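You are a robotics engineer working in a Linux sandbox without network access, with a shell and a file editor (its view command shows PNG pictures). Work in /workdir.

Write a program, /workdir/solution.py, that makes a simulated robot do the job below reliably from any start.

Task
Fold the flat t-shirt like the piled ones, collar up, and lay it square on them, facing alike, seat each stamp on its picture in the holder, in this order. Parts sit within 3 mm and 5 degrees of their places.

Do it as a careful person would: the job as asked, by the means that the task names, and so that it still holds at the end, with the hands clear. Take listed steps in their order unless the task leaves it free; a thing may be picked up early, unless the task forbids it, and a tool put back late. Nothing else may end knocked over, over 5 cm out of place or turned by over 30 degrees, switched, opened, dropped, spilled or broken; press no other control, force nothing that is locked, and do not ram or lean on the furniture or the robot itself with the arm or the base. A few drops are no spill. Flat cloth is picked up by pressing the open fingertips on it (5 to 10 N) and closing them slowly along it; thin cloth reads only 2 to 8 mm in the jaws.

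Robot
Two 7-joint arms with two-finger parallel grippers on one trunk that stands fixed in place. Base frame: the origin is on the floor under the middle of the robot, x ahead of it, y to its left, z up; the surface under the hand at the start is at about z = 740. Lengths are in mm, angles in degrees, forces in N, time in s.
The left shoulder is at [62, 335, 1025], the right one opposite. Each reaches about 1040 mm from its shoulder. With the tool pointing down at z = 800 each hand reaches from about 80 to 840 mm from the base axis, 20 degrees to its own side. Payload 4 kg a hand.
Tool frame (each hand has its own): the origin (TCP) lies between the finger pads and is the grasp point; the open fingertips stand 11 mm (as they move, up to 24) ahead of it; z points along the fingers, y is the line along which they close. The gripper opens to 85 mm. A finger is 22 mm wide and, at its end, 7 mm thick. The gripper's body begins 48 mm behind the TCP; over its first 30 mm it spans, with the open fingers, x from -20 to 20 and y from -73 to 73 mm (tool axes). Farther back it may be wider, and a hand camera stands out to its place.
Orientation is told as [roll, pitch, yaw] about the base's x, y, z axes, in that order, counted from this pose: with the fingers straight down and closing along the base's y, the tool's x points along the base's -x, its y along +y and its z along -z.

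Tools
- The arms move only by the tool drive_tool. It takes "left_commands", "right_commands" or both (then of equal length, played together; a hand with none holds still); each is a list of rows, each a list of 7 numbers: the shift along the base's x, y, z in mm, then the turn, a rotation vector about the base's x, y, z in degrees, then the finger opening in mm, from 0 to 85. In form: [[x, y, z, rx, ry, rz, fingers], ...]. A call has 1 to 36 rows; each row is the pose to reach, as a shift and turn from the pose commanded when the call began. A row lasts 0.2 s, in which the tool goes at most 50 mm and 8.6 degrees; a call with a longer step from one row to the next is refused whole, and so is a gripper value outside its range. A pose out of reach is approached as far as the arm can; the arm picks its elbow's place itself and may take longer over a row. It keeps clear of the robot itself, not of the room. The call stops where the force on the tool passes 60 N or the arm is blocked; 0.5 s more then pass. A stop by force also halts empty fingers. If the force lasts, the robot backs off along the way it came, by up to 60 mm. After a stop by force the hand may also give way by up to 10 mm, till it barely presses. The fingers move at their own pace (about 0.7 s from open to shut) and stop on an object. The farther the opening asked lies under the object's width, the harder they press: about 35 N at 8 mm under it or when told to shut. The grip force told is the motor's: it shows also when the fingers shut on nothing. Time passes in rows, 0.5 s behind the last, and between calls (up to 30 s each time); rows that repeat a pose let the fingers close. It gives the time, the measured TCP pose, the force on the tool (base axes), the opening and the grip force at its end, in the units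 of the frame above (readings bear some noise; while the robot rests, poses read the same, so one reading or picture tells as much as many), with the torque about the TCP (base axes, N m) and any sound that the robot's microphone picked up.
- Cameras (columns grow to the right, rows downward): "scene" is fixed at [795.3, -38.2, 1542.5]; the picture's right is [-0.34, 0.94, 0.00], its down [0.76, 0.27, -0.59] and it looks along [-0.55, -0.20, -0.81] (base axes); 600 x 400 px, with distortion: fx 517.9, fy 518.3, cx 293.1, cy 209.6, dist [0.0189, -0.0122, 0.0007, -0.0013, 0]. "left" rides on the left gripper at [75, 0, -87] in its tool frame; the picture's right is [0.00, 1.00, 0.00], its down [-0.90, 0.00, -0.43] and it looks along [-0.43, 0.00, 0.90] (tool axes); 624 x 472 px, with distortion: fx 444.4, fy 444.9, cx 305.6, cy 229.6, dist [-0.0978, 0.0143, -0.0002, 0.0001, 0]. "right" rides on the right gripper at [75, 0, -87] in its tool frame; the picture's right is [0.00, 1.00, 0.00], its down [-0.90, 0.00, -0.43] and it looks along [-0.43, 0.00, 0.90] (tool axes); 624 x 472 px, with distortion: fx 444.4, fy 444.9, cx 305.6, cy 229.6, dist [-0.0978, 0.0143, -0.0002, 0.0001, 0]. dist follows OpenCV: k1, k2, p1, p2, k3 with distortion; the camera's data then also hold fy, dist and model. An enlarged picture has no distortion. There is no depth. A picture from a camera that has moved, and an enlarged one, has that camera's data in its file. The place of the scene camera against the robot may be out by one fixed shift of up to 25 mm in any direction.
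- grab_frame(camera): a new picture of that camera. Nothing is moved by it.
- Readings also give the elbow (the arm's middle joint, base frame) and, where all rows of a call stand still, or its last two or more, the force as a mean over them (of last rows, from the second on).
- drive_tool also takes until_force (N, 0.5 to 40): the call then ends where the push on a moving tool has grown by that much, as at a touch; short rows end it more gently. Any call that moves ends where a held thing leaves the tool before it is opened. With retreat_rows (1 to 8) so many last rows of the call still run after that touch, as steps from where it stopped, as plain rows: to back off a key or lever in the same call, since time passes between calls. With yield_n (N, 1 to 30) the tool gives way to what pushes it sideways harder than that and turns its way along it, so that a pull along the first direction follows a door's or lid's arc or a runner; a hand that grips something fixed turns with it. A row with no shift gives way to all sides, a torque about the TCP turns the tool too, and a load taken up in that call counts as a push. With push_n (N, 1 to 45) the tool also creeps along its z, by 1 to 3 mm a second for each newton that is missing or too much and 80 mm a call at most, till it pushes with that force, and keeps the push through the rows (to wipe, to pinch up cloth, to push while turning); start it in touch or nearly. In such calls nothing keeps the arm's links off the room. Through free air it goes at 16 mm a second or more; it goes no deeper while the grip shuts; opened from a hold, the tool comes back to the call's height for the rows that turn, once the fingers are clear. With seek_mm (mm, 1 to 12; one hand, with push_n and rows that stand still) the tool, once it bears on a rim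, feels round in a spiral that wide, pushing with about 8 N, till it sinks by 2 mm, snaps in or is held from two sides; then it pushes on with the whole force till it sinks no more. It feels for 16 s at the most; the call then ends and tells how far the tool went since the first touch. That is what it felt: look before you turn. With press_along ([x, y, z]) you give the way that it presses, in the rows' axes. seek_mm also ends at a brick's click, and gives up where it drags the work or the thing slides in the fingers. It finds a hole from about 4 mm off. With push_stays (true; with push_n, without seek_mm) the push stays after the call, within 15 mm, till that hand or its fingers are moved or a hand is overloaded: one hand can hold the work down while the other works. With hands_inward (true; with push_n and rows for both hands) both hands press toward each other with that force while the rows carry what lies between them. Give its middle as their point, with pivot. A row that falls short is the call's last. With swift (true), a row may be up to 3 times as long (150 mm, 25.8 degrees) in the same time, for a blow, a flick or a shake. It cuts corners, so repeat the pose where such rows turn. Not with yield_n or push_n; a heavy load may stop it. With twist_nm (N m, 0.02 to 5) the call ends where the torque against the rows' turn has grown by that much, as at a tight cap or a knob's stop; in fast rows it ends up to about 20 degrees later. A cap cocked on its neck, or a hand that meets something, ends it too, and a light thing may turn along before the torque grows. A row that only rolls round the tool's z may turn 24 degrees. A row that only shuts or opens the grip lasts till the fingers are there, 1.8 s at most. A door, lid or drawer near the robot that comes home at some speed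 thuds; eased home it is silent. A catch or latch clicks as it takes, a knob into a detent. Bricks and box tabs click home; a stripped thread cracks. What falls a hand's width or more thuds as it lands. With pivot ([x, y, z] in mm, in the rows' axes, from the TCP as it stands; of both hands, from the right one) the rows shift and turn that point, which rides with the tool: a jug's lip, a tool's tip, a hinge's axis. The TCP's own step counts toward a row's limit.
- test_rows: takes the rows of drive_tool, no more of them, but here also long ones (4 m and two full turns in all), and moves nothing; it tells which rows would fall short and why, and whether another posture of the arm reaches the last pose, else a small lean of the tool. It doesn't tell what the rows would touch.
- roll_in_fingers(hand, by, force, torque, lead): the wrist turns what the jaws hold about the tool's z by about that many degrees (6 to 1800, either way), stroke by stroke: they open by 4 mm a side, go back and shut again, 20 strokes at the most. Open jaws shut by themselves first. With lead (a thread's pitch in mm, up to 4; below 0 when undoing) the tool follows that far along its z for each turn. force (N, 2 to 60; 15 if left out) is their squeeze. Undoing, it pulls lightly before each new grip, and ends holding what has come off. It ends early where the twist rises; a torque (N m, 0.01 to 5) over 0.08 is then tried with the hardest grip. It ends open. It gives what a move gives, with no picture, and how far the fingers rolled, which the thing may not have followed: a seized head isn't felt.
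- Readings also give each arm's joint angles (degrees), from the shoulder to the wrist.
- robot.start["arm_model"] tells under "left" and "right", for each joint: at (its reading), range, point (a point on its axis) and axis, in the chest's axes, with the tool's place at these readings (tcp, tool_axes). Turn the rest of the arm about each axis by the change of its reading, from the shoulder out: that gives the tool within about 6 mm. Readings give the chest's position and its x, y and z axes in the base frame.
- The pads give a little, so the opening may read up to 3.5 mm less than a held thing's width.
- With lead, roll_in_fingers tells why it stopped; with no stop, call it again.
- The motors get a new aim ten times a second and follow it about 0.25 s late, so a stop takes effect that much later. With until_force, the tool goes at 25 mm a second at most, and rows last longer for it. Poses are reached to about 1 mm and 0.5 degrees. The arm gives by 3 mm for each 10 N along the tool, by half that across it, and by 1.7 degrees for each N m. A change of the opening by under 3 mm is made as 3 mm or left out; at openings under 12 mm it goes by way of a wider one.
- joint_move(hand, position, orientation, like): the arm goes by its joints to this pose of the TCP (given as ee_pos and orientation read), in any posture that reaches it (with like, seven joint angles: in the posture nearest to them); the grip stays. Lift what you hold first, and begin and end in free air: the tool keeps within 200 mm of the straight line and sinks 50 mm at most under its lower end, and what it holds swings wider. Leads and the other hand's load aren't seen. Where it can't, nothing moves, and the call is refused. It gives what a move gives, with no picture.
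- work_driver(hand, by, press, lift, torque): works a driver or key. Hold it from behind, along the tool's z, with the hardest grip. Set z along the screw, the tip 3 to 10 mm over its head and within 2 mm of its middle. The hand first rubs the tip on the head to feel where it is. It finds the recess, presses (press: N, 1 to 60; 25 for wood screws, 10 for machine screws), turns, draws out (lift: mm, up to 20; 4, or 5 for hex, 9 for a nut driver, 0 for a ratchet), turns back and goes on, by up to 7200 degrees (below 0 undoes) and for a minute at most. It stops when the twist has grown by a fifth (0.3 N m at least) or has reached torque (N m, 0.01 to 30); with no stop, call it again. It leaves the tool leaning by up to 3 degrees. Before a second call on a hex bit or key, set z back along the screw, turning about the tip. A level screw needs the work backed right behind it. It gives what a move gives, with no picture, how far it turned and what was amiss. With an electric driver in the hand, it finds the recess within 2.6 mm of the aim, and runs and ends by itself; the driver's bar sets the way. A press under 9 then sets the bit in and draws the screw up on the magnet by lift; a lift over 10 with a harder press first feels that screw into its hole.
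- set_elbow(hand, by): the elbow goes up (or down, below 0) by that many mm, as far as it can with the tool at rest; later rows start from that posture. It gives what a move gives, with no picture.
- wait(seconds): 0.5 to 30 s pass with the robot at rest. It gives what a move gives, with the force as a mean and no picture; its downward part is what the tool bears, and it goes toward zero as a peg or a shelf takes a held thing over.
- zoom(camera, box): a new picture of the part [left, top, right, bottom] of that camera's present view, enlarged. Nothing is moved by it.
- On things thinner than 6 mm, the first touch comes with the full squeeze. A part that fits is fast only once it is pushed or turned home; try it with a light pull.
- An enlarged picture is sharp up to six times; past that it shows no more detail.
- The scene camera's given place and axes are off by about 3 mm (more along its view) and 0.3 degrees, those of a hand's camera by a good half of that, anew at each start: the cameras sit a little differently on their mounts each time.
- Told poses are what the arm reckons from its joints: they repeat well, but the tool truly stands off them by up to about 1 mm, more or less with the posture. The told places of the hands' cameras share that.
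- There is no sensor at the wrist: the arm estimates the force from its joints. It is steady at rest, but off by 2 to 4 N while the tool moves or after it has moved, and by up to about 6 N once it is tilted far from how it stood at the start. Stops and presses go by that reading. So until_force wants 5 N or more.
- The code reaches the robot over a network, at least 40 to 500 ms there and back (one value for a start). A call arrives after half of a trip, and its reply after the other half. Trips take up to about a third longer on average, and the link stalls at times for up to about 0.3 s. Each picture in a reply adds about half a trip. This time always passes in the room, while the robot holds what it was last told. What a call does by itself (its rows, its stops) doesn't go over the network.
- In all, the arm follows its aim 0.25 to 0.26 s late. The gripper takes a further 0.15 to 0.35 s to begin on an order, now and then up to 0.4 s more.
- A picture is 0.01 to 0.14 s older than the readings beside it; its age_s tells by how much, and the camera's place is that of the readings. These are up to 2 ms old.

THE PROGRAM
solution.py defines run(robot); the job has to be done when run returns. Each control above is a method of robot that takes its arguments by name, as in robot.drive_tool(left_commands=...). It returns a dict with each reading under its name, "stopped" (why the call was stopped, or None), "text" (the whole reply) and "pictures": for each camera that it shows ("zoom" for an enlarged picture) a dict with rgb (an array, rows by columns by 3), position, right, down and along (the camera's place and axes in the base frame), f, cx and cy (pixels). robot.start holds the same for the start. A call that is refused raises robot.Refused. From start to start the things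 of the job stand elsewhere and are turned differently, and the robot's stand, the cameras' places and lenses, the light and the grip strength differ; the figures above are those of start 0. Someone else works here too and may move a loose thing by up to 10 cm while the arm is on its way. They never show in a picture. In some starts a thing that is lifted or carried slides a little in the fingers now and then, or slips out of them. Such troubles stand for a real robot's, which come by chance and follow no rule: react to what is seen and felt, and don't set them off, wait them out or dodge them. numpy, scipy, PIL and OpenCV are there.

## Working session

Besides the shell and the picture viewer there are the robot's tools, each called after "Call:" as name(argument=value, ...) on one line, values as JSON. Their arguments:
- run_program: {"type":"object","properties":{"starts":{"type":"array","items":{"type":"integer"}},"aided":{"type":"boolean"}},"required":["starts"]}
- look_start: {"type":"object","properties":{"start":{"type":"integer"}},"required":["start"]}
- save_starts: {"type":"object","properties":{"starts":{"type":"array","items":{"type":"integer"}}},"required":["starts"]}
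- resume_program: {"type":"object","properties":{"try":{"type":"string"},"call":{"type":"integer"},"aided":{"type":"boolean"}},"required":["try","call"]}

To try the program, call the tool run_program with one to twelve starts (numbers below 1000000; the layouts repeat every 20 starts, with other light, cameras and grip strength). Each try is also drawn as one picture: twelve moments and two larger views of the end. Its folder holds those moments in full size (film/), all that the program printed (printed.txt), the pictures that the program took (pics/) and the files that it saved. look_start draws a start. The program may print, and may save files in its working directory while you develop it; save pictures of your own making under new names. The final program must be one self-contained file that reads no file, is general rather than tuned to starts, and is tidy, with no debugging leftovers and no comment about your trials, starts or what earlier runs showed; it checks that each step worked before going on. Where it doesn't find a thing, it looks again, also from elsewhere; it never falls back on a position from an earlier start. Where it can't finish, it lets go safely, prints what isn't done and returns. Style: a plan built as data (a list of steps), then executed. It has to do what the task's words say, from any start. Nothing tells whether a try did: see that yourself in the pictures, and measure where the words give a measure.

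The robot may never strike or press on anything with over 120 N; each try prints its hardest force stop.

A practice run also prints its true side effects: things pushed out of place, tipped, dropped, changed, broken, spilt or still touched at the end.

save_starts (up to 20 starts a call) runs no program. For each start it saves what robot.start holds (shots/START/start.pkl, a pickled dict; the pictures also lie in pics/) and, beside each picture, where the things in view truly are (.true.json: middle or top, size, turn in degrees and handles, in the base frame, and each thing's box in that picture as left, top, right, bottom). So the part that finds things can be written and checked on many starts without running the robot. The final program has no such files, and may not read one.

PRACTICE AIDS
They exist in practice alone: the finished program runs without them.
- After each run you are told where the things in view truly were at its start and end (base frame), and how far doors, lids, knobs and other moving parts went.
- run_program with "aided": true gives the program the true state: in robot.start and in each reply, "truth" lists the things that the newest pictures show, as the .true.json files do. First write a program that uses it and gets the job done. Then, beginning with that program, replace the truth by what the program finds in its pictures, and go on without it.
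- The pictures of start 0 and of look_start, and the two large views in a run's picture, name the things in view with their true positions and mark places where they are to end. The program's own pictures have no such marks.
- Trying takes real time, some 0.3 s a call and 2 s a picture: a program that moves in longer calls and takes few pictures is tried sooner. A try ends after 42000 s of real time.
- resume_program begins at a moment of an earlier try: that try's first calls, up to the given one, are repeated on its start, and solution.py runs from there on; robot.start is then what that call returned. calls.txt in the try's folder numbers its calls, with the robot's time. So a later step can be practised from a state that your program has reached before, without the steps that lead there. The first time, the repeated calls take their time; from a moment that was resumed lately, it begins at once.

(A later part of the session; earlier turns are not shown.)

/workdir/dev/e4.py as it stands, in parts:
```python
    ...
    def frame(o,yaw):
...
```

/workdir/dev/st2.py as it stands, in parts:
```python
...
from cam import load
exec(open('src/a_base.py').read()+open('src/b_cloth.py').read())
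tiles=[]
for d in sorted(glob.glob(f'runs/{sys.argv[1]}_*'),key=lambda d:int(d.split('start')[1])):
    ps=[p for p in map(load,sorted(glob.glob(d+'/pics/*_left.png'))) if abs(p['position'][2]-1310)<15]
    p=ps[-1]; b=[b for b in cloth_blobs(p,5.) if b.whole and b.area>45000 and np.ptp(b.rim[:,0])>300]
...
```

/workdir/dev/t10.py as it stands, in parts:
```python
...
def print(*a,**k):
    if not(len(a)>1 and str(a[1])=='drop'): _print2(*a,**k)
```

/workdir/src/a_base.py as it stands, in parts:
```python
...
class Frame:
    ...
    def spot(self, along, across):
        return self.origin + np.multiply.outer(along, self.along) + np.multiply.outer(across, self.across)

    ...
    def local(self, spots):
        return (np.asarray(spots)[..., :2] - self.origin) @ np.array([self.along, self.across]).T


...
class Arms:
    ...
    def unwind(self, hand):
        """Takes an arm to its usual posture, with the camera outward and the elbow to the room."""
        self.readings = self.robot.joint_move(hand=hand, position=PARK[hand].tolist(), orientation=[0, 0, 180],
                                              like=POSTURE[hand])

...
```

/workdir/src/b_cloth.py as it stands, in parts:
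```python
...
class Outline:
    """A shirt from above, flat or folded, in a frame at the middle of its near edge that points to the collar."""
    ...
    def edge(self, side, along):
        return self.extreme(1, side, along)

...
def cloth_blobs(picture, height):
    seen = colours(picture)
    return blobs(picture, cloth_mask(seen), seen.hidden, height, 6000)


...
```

View /workdir/dev/m2.jpg

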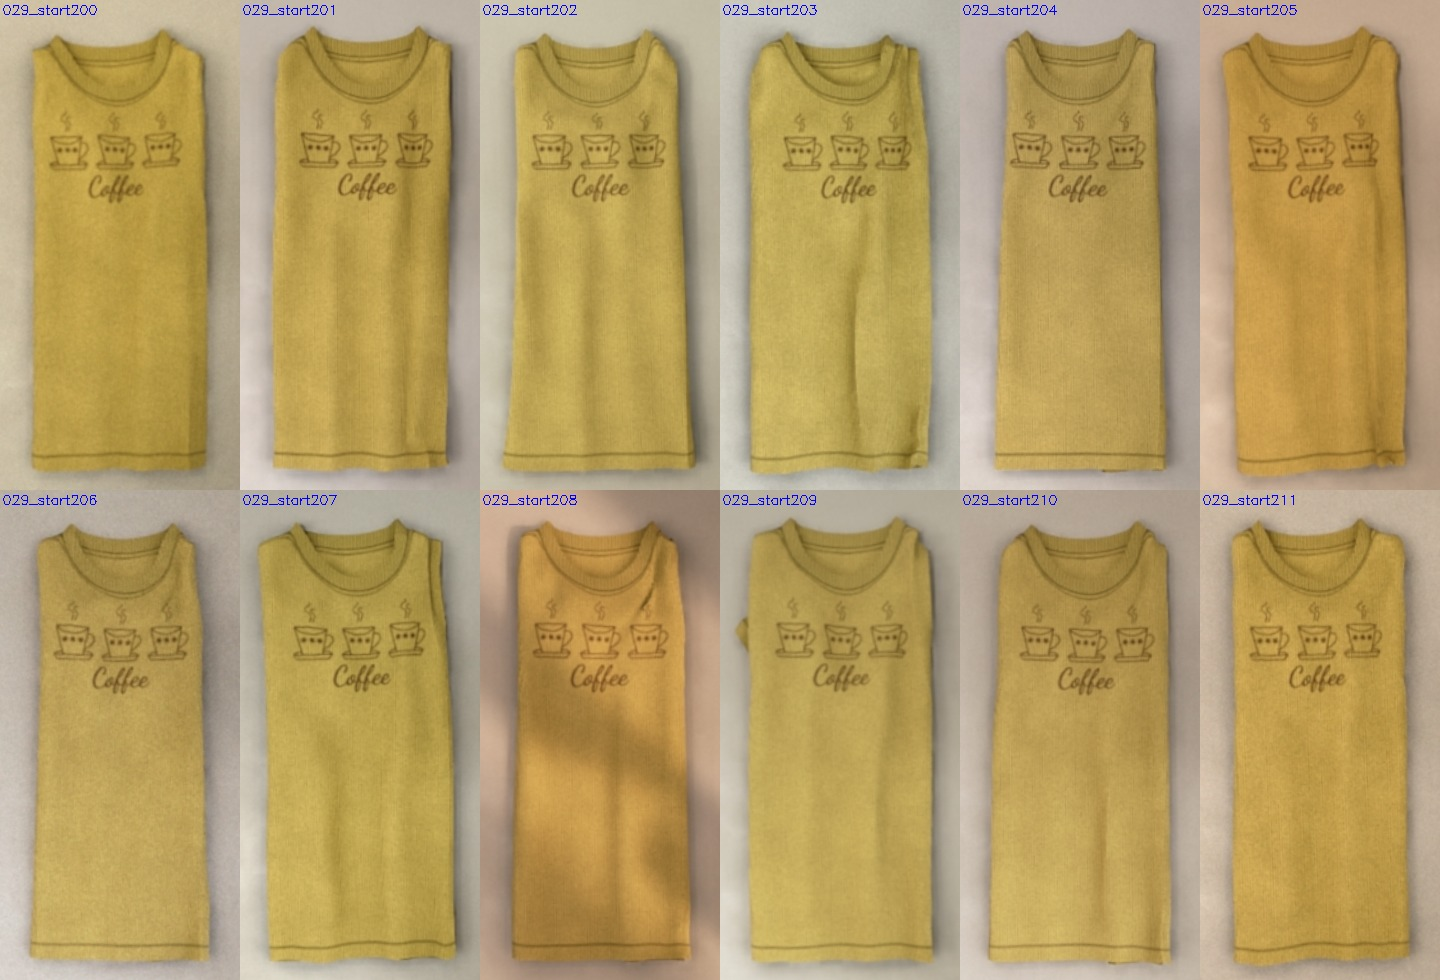

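```bash
cd /workdir; for r in 021 022; do python3 dev/st2.py $r > /tmp/s_$r; python3 dev/ev2.py $r 6 > /tmp/e_$r; cp dev/m.jpg /tmp/m_$r.jpg; done; for r in 021 022; do for d in $(cut -d' ' -f1 /tmp/s_$r); do echo "$d $(grep variant runs/$d/dbg.txt | cut -d' ' -f3) $(grep "$d " /tmp/s_$r | sed 's/.* L /L /' | tr -d . | tr -s ' ') -> $(grep "$d " /tmp/e_$r | sed 's/.* v / v /'| tr -s ' ') op $(grep '#fold_ont' runs/$d/dbg.txt | head -1 | grep -o 'op [0-9.]*' | cut -c4- | tr '\n' ' ')"; done; done; python3 -c "
import cv2,numpy as np
a=np.vstack([cv2.imread('/tmp/m_021.jpg'),cv2.imread('/tmp/m_022.jpg')]); cv2.imwrite('/workdir/dev/m.jpg',cv2.resize(a,None,fx=.85,fy=.85))"
```

```text
021_start20 D L [73 74 74 74 75 75] R [ 98 100 100 98 96 91] W [170 174 174 172 171 167] ->  v -97..100 size 243x198 w [168. 175. 187. 196.] ang 0.0 op 7.6 7.6 
021_start21 E L [78 75 75 74 75 75] R [94 91 91 91 90 90] W [172 167 166 165 164 165] ->  v -93..94 size 242x187 w [161. 171. 175. 186.] ang -0.1 op 7.0 8.3 
021_start22 F L [83 85 84 85 86 84] R [91 93 94 91 91 91] W [174 178 178 176 177 175] ->  v -92..95 size 238x187 w [167. 175. 185. 185.] ang -0.0 op 7.5 7.2 
021_start25 D L [85 82 78 78 78 78] R [94 89 86 84 80 78] W [179 170 165 162 158 157] ->  v -94..99 size 242x193 w [161. 177. 182. 192.] ang -0.1 op 7.0 8.2 
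021_start27 E L [81 82 82 83 83 82] R [94 95 96 94 94 91] W [175 177 178 177 176 173] ->  v -93..97 size 233x190 w [177. 175. 185. 189.] ang -0.0 op 7.6 8.0 
021_start28 F L [85 81 80 80 79 79] R [98 94 94 90 88 88] W [183 175 175 170 168 167] ->  v -94..97 size 241x191 w [168. 175. 181. 189.] ang 0.0 op 6.8 6.8 
021_start29 G L [71 69 67 70 73 74] R [113 111 108 103 100 99] W [183 179 175 173 173 173] ->  v -96..97 size 238x193 w [173. 176. 186. 192.] ang -0.0 op 7.1 7.1 
021_start31 D L [87 87 86 89 91 89] R [82 86 84 83 83 81] W [169 173 170 172 174 170] ->  v -91..102 size 239x193 w [169. 184. 190. 192.] ang -0.0 op 7.6 6.8 
021_start33 E L [77 79 79 78 80 80] R [93 93 96 95 95 93] W [169 172 175 173 175 173] ->  v -94..99 size 236x193 w [166. 177. 187. 191.] ang 0.1 op 7.9 7.7 
021_start35 F L [83 85 85 83 84 84] R [88 93 94 91 92 90] W [171 177 179 174 176 174] ->  v -84..93 size 240x178 w [170. 176. 176. 176.] ang 0.1 op 8.0 7.7 
021_start36 G L [76 78 77 79 81 78] R [95 95 96 93 91 88] W [170 173 174 173 172 166] ->  v -93..95 size 236x189 w [167. 175. 184. 186.] ang -0.0 op 8.4 7.7 
021_start44 G L [68 68 66 65 67 67] R [102 102 100 98 94 95] W [169 169 166 163 161 162] ->  v -86..88 size 243x174 w [164. 168. 171. 173.] ang -0.0 op 7.8 7.0 
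022_start40 H L [84 81 82 85 86 84] R [96 98 98 92 91 90] W [179 179 180 177 177 174] ->  v -94..98 size 231x191 w [173. 181. 188. 190.] ang -0.1 op 7.2 7.6 
022_start48 H L [87 88 86 84 85 83] R [93 93 93 90 90 89] W [180 181 179 174 175 171] ->  v -95..99 size 237x194 w [176. 177. 189. 193.] ang 0.1 op 7.6 8.0 
022_start60 I L [84 87 87 88 91 87] R [88 90 91 90 91 89] W [172 177 178 178 181 177] ->  v -100..106 size 234x206 w [174. 180. 196. 205.] ang -0.0 op 7.7 7.7 
022_start64 H L [87 86 83 80 77 77] R [89 90 88 84 83 81] W [176 175 171 164 160 158] ->  v -95..100 size 235x195 w [168. 178. 184. 191.] ang 0.0 op 6.5 7.3 
022_start68 I L [95 92 90 90 91 91] R [85 84 82 83 84 80] W [181 175 172 173 174 171] ->  v -97..103 size 241x199 w [167. 181. 189. 197.] ang 0.0 op 7.1 7.1 
022_start80 J L [77 77 76 78 79 78] R [91 92 91 91 90 88] W [168 169 167 169 169 166] ->  v -93..103 size 227x196 w [168. 177. 184. 194.] ang -0.0 op 9.1 8.3 
022_start84 I L [96 93 89 91 93 94] R [94 93 89 85 83 81] W [190 186 178 176 176 176] ->  v -100..104 size 229x205 w [172. 181. 193. 202.] ang 0.1 op 8.1 7.2 
022_start88 J L [87 87 87 87 89 84] R [85 85 84 83 83 82] W [173 173 171 170 172 166] ->  v -98..96 size 232x194 w [167. 176. 180. 193.] ang 0.1 op 8.4 8.4 
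022_start97 H L [88 88 86 84 82 79] R [88 86 84 83 82 84] W [176 174 170 167 164 163] ->  v -93..99 size 228x192 w [168. 176. 186. 187.] ang -0.0 op 7.0 7.7 
022_start104 J L [87 83 81 78 78 77] R [86 82 81 81 79 79] W [173 165 162 159 157 156] ->  v -90..98 size 235x188 w [161. 173. 178. 185.] ang -0.1 op 7.0 7.8 
022_start117 I L [88 86 86 84 87 86] R [96 96 96 92 92 90] W [183 182 182 176 178 176] ->  v -91..97 size 231x188 w [177. 178. 184. 185.] ang -0.0 op 8.1 7.2 
022_start137 J L [73 68 67 72 76 79] R [98 95 91 87 85 80] W [171 163 159 159 161 159] ->  v -88..93 size 242x181 w [163. 170. 175. 178.] ang 0.0 op 7.2 7.5 
```

View /workdir/dev/m.jpg

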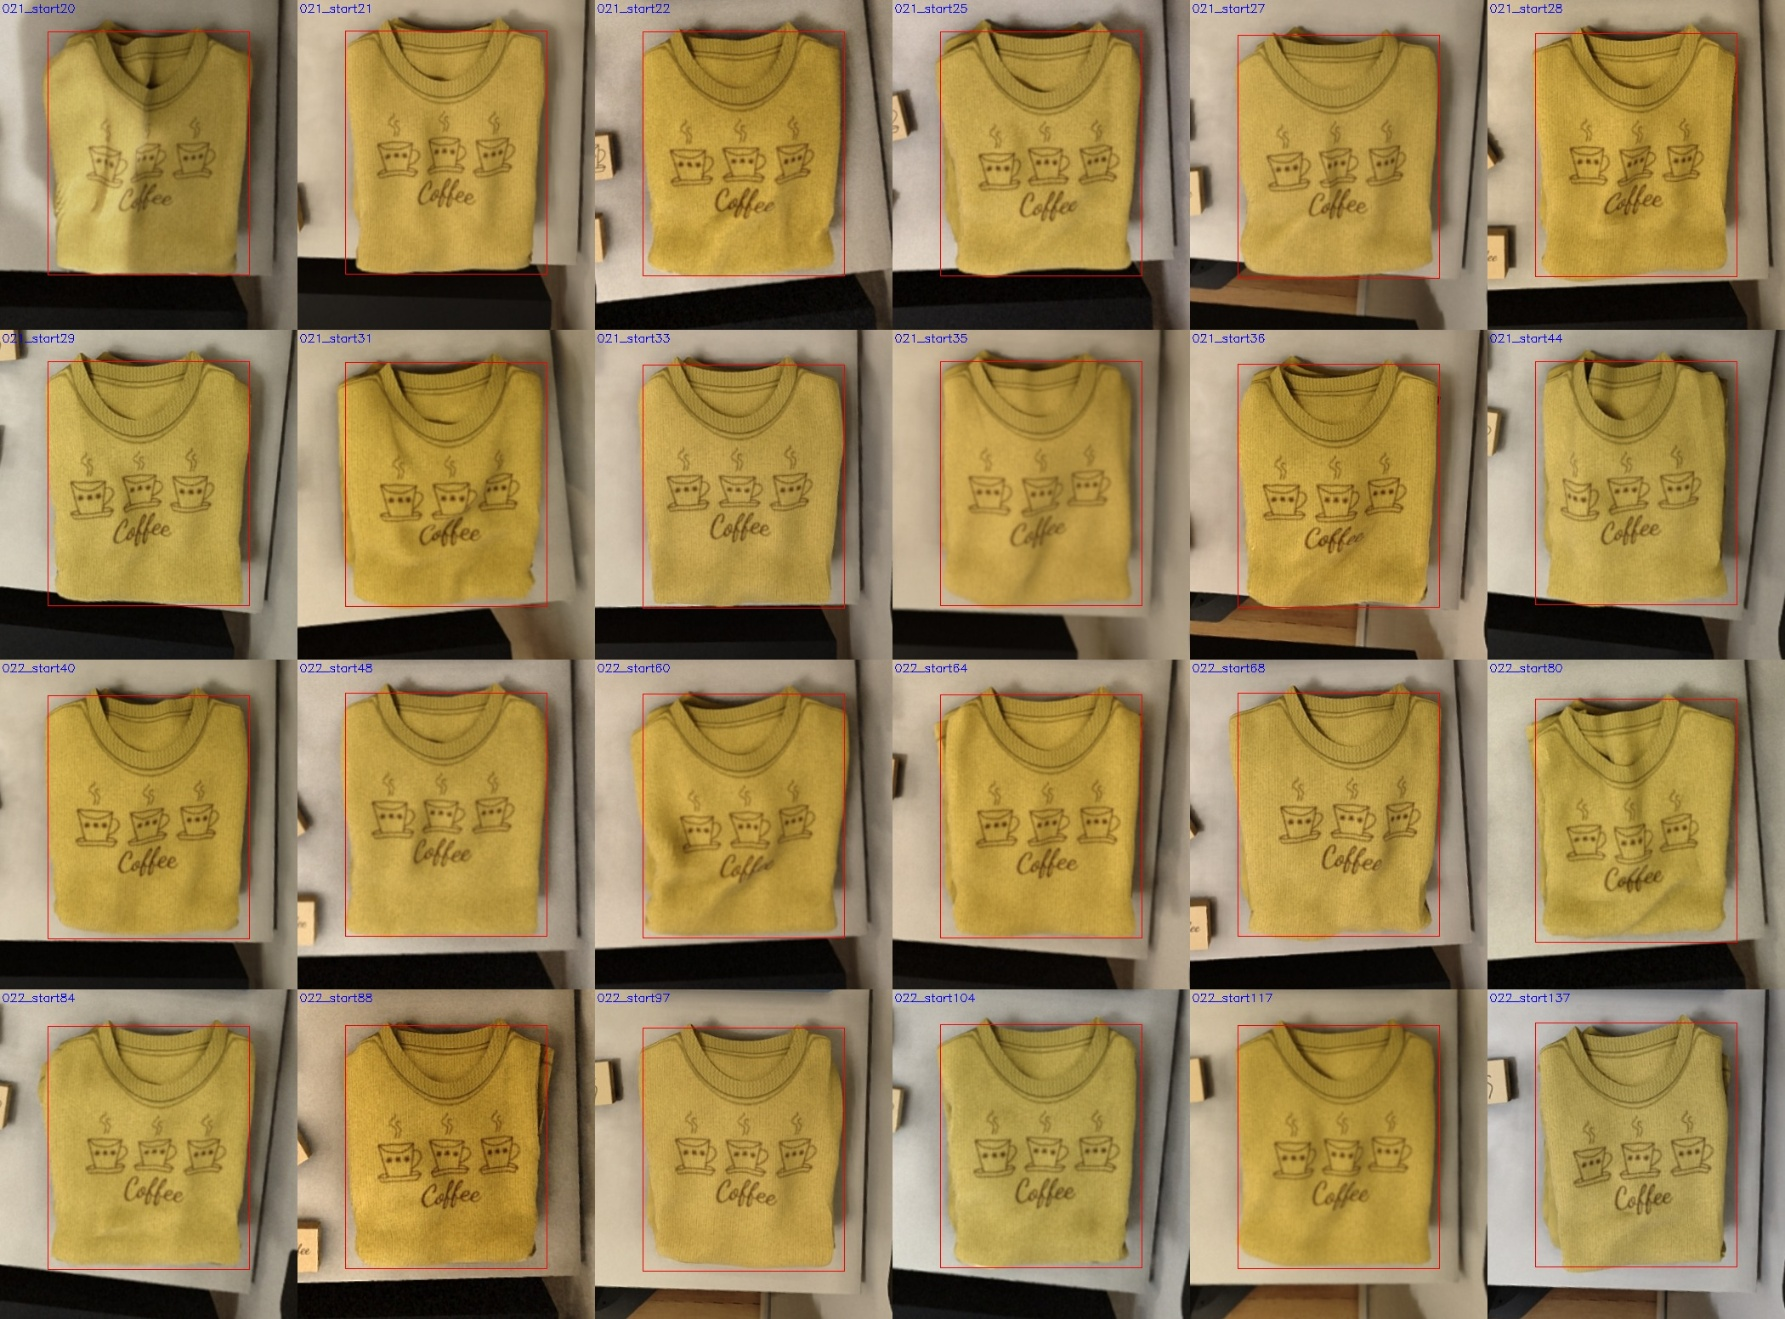

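```bash
cd /workdir; for d in runs/021_* runs/022_*; do echo $d $(grep TRUTH $d/dbg.txt | cut -c1-130 | sed 's/corners//;s/TRUTH//' | awk 'NR==1{printf "%s %s | ",$1,$2} NR==2{print}'); done; grep -A12 "#pinch_mi" runs/022_start80/dbg.txt | cut -c1-200;  grep "#fold_on" runs/022_start80/dbg.txt | cut -c1-200; ls runs/029_start211/film
```

```text
runs/021_start20 top 761.0 | top 826.0 (202, 63, 54) (199, -31, 45) (144, 53, 73) (159, -24, 49) (211, 13, 55)
runs/021_start21 top 763.0 | top 818.0 (202, 34, 47) (194, -22, 47) (139, 40, 54) (137, -35, 51) (213, 3, 43)
runs/021_start22 top 765.0 | top 823.0 (201, 23, 51) (182, -9, 51) (158, 49, 66) (130, -33, 57) (213, 7, 45)
runs/021_start25 top 765.0 | top 817.0 (208, 34, 49) (217, -44, 51) (150, 48, 57) (148, -51, 54) (212, -6, 48)
runs/021_start27 top 765.0 | top 818.0 (194, 17, 55) (197, -25, 49) (133, 60, 65) (126, -28, 51) (207, 15, 48)
runs/021_start28 top 764.0 | top 829.0 (198, 51, 46) (207, -58, 48) (140, 59, 62) (154, -21, 52) (212, 0, 43)
runs/021_start29 top 763.0 | top 819.0 (211, 57, 53) (201, -34, 52) (147, 41, 66) (135, -39, 53) (213, 17, 47)
runs/021_start31 top 766.0 | top 822.0 (199, 49, 43) (202, -47, 49) (147, 56, 63) (139, -44, 50) (208, -5, 43)
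runs/021_start33 top 762.0 | top 818.0 (192, 22, 46) (159, -23, 56) (152, 48, 62) (120, -42, 67) (210, 8, 43)
runs/021_start35 top 764.0 | top 823.0 (170, -3, 51) (185, -6, 51) (132, 59, 62) (135, -12, 59) (208, 8, 43)
runs/021_start36 top 764.0 | top 821.0 (177, 16, 59) (208, -48, 44) (133, 56, 73) (136, -4, 46) (207, 8, 43)
runs/021_start44 top 766.0 | top 829.0 (197, 13, 52) (192, -5, 53) (134, 47, 64) (125, -29, 53) (211, 27, 56)
runs/022_start104 top 766.0 | top 820.0 (210, 45, 49) (214, -41, 50) (132, 52, 55) (146, -33, 49) (219, -1, 44)
runs/022_start117 top 764.0 | top 823.0 (214, 59, 55) (200, -11, 55) (139, 54, 68) (138, 2, 51) (215, -1, 47)
runs/022_start137 top 766.0 | top 822.0 (203, 72, 52) (214, -18, 51) (131, 66, 60) (138, -58, 54) (216, 13, 46)
runs/022_start40 top 764.0 | top 819.0 (197, 42, 51) (194, -11, 60) (143, 61, 65) (145, -9, 53) (210, 11, 43)
runs/022_start48 top 764.0 | top 818.0 (202, 35, 50) (172, -17, 56) (158, 53, 67) (139, -30, 56) (225, 9, 39)
runs/022_start60 top 762.0 | top 820.0 (196, 25, 49) (207, -22, 50) (168, 45, 62) (141, -37, 52) (211, 5, 45)
runs/022_start64 top 766.0 | top 818.0 (210, 48, 46) (218, -57, 45) (133, 59, 56) (152, -34, 57) (219, -9, 44)
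runs/022_start68 top 766.0 | top 819.0 (197, 61, 45) (204, -18, 52) (160, 52, 64) (161, -35, 62) (222, -12, 42)
runs/022_start80 top 761.0 | top 821.0 (217, 43, 52) (217, -43, 49) (163, 49, 55) (138, 4, 47) (214, 12, 57)
runs/022_start84 top 766.0 | top 820.0 (203, 75, 47) (217, -50, 51) (143, 56, 63) (149, -26, 49) (215, -14, 45)
runs/022_start88 top 766.0 | top 824.0 (203, 37, 50) (220, -47, 46) (135, 66, 68) (138, -25, 47) (217, 6, 45)
runs/022_start97 top 767.0 | top 824.0 (195, 16, 52) (194, -24, 53) (155, 30, 62) (153, -19, 51) (213, 4, 43)
  #pinch_mi t100 w700 l 458 300 1019 F 0 -2 0 op 60.5 E 173 343 1430 j7 -65 | r 406 -62 1016 F 0 1 1 op 60.5 E 147 -213 1419 j7 60 
  #pinch t102 w702 l 460 201 780 F 0 -1 1 op 80.3 E 311 329 1363 j7 -51 | r 464 80 775 F 1 -1 3 op 80.0 E 253 -61 1285 j7 56 
as seen left 0.006
as seen right 0.000
  #pinch t105 w711 l 461 201 750 F 0 -1 1 op 80.3 E 334 340 1344 j7 -46 | r 463 81 746 F 0 -3 2 op 80.0 E 258 -51 1270 j7 56 
  #pinch t113 w881 l 462 197 748 F -1 -2 10 op 9.9 E 337 340 1342 j7 -45 | r 464 83 745 F 0 -1 6 op 8.8 E 260 -53 1270 j7 56 
  #fold_ont t116 w956 l 460 188 1011 F -1 -1 -1 op 9.1 E 106 345 1443 j7 -46 | r 462 91 1007 F 1 1 1 op 8.3 E 130 -115 1380 j7 43 
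  #fold_ont t121 w1052 l 513 -315 1015 F -1 -1 0 op 9.1 E 207 116 1356 j7 -113 | r 508 -409 1010 F 1 1 2 op 8.3 E 77 -326 1445 j7 102 
  #fold_ont t124 w1155 l 371 -302 869 F 1 -2 -0 op 9.1 E 253 112 1328 j7 -112 | r 364 -407 863 F 1 0 2 op 8.0 E 176 -278 1426 j7 121 
  #fold_ont t126 w1222 l 290 -292 809 F 1 -1 1 op 8.8 E 301 110 1290 j7 -108 | r 283 -406 802 F 2 0 2 op 8.0 E 271 -258 1382 j7 127 
  #fold_ont t128 w1259 l 290 -292 808 F 0 -1 1 op 25.9 E 301 109 1290 j7 -108 | r 283 -406 802 F 1 -0 2 op 25.9 E 271 -258 1382 j7 127 
  #fold_ont t129 w1283 l 282 -291 846 F 1 -1 1 op 25.9 E 280 118 1314 j7 -112 | r 276 -407 841 F -2 -0 -0 op 25.9 E 226 -261 1405 j7 122 
  #fold_ont t131 w1287 l 334 -295 977 F 1 -1 -1 op 25.9 E 227 142 1363 j7 -125 | r 326 -410 970 F -1 2 -1 op 25.9 E 113 -300 1441 j7 108 
  #fold_ont t116 w956 l 460 188 1011 F -1 -1 -1 op 9.1 E 106 345 1443 j7 -46 | r 462 91 1007 F 1 1 1 op 8.3 E 130 -115 1380 j7 43 
  #fold_ont t121 w1052 l 513 -315 1015 F -1 -1 0 op 9.1 E 207 116 1356 j7 -113 | r 508 -409 1010 F 1 1 2 op 8.3 E 77 -326 1445 j7 102 
  #fold_ont t124 w1155 l 371 -302 869 F 1 -2 -0 op 9.1 E 253 112 1328 j7 -112 | r 364 -407 863 F 1 0 2 op 8.0 E 176 -278 1426 j7 121 
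  #fold_ont t126 w1222 l 290 -292 809 F 1 -1 1 op 8.8 E 301 110 1290 j7 -108 | r 283 -406 802 F 2 0 2 op 8.0 E 271 -258 1382 j7 127 
  #fold_ont t128 w1259 l 290 -292 808 F 0 -1 1 op 25.9 E 301 109 1290 j7 -108 | r 283 -406 802 F 1 -0 2 op 25.9 E 271 -258 1382 j7 127 
  #fold_ont t129 w1283 l 282 -291 846 F 1 -1 1 op 25.9 E 280 118 1314 j7 -112 | r 276 -407 841 F -2 -0 -0 op 25.9 E 226 -261 1405 j7 122 
  #fold_ont t131 w1287 l 334 -295 977 F 1 -1 -1 op 25.9 E 227 142 1363 j7 -125 | r 326 -410 970 F -1 2 -1 op 25.9 E 113 -300 1441 j7 108 
00_0s.png
01_29s.png
02_49s.png
03_60s.png
04_80s.png
05_97s.png
06_127s.png
07_150s.png
08_176s.png
09_196s.png
10_232s.png
11_258s.png
```

View /workdir/runs/029_start211/film.png

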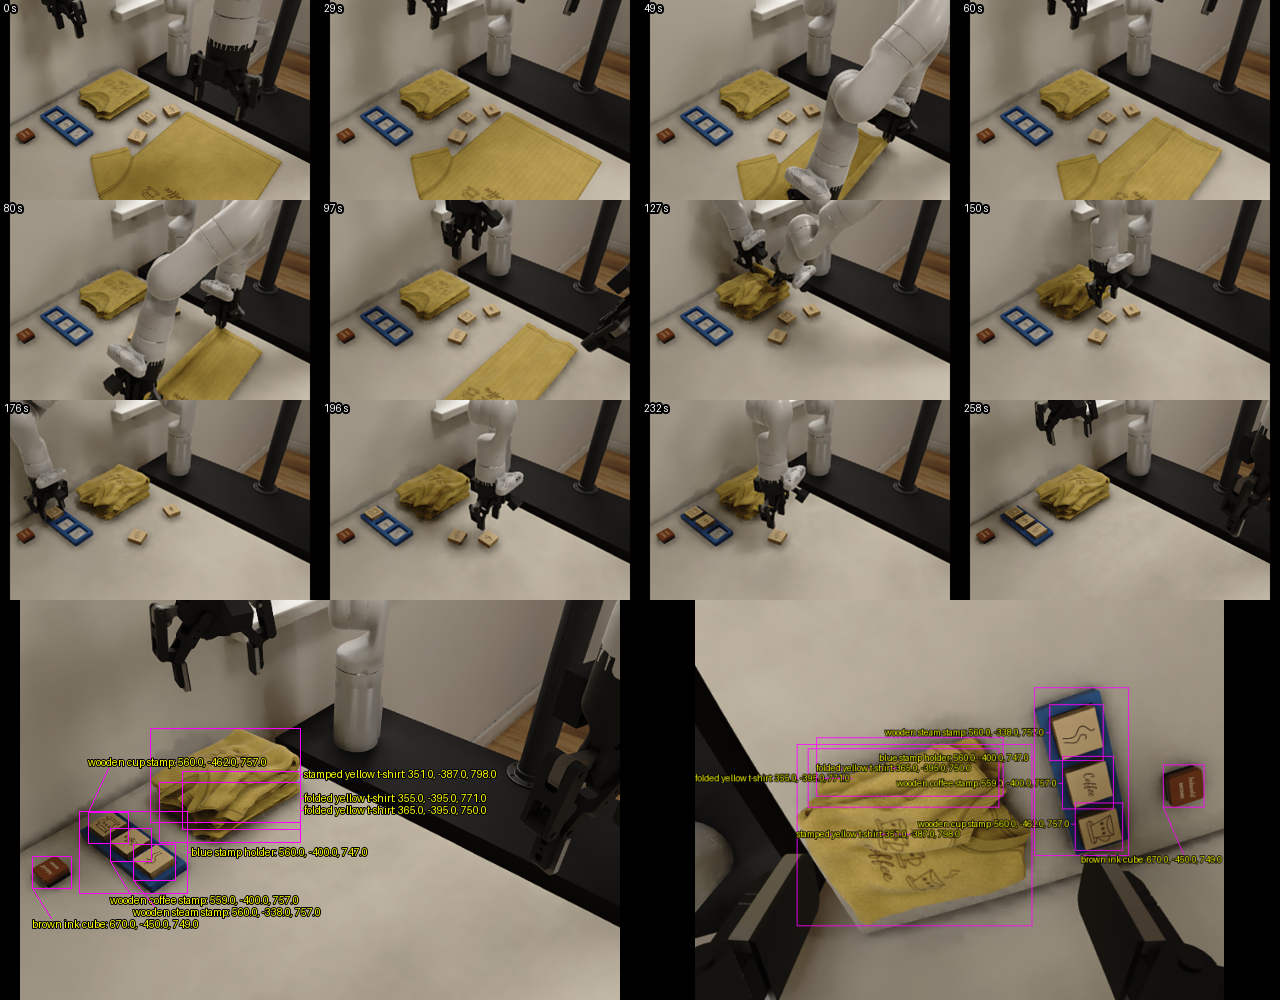

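```bash
cd /workdir; cat > dev/st3.py <<'E'
"""usage: st3.py run -> absolute across-places of collar and edges after each tuck, in the flat shirt's frame"""
import sys,glob,re,json; sys.path.insert(0,'dev')
from cam import load
exec(open('src/a_base.py').read()+open('src/b_cloth.py').read())
for d in sorted(glob.glob(f'runs/{sys.argv[1]}_*'),key=lambda d:int(d.split('start')[1])):
    S=[]
    for p in map(load,sorted(glob.glob(d+'/pics/*_left.png'))):
        if abs(p['position'][2]-1310)<15:
            b=[b for b in cloth_blobs(p,5.) if b.whole and b.area>45000 and np.ptp(b.rim[:,0])>300]
            if b: S.append(Outline(b[0]))
    S=S[-3:]; F=S[0].frame; out=[]
    for s in S:
        v=lambda u,a:F.local(s.frame.spot(u,a))[1]
        out.append('c%4.0f L%4.0f%4.0f R%5.0f%5.0f'%(v(430,s.collar),*[v(u,s.edge(1,u)) for u in (40,380)],*[v(u,s.edge(-1,u)) for u in (40,380)]))
    print(d[5:].ljust(13),'|',' | '.join(out[1:]),'| c0 %.0f'%S[0].collar)
E
python3 dev/st3.py 029; python3 dev/st3.py 022
```

```text
029_start200  | c  20 L 110 108 R -128 -155 | c  12 L  95  89 R  -77  -81 | c0 0
029_start201  | c  25 L 114 115 R -128 -159 | c  12 L 103 102 R  -68  -73 | c0 -1
029_start202  | c  24 L 120 110 R -135 -163 | c  13 L 113  95 R  -71  -69 | c0 0
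029_start203  | c  22 L 111 111 R -136 -160 | c   9 L 102  97 R  -75  -74 | c0 0
029_start204  | c  29 L 113 115 R -136 -160 | c   6 L  97  76 R  -74  -70 | c0 1
029_start205  | c  32 L 116 113 R -130 -149 | c  18 L 102 101 R  -64  -67 | c0 0
029_start206  | c  30 L 109 114 R -131 -155 | c   5 L 101  88 R  -76  -69 | c0 0
029_start207  | c  21 L 123 111 R -130 -169 | c  19 L 116 107 R  -71  -73 | c0 0
029_start208  | c  28 L 115 108 R -130 -154 | c   7 L 104  90 R  -71  -70 | c0 -1
029_start209  | c  16 L 112 107 R -132 -168 | c  -1 L 106  96 R  -74  -86 | c0 1
029_start210  | c  20 L 119 113 R -134 -162 | c   2 L 103  88 R  -75  -79 | c0 -1
029_start211  | c  24 L 109 108 R -129 -159 | c   9 L  95  87 R  -79  -83 | c0 0
022_start40   | c  27 L 120 114 R -135 -161 | c  12 L 105  99 R  -74  -76 | c0 0
022_start48   | c  15 L 110 102 R -135 -170 | c   3 L 105  87 R  -75  -84 | c0 0
022_start60   | c  24 L 115 119 R -137 -161 | c   9 L  86  96 R  -87  -82 | c0 1
022_start64   | c  25 L 118 116 R -135 -167 | c   7 L 105  85 R  -74  -73 | c0 0
022_start68   | c  27 L 120 120 R -133 -162 | c  12 L 102 101 R  -77  -70 | c0 0
022_start80   | c  28 L 115 113 R -127 -152 | c  13 L  96  94 R  -72  -75 | c0 1
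022_start84   | c  23 L 120 116 R -136 -169 | c   9 L 113 102 R  -78  -72 | c0 0
022_start88   | c  26 L 114 116 R -136 -158 | c   6 L  97  93 R  -77  -75 | c0 0
022_start97   | c  28 L 115 113 R -131 -158 | c  14 L  98  95 R  -77  -71 | c0 0
022_start104  | c  30 L 114 110 R -126 -146 | c   7 L 102  85 R  -71  -69 | c0 0
022_start117  | c  23 L 111 112 R -132 -155 | c   6 L 107  96 R  -77  -82 | c0 0
022_start137  | c  29 L 117 119 R -134 -162 | c  12 L 101  92 R  -68  -67 | c0 1
```

```bash
cd /workdir && wc -l src/*.py solution.py && cmp solution.py dev/clean_029.txt && echo same
```

```text
   289 src/a_base.py
   284 src/b_cloth.py
   590 src/c_stamps.py
    50 src/z_plan.py
  1201 solution.py
  2414 total
same
```

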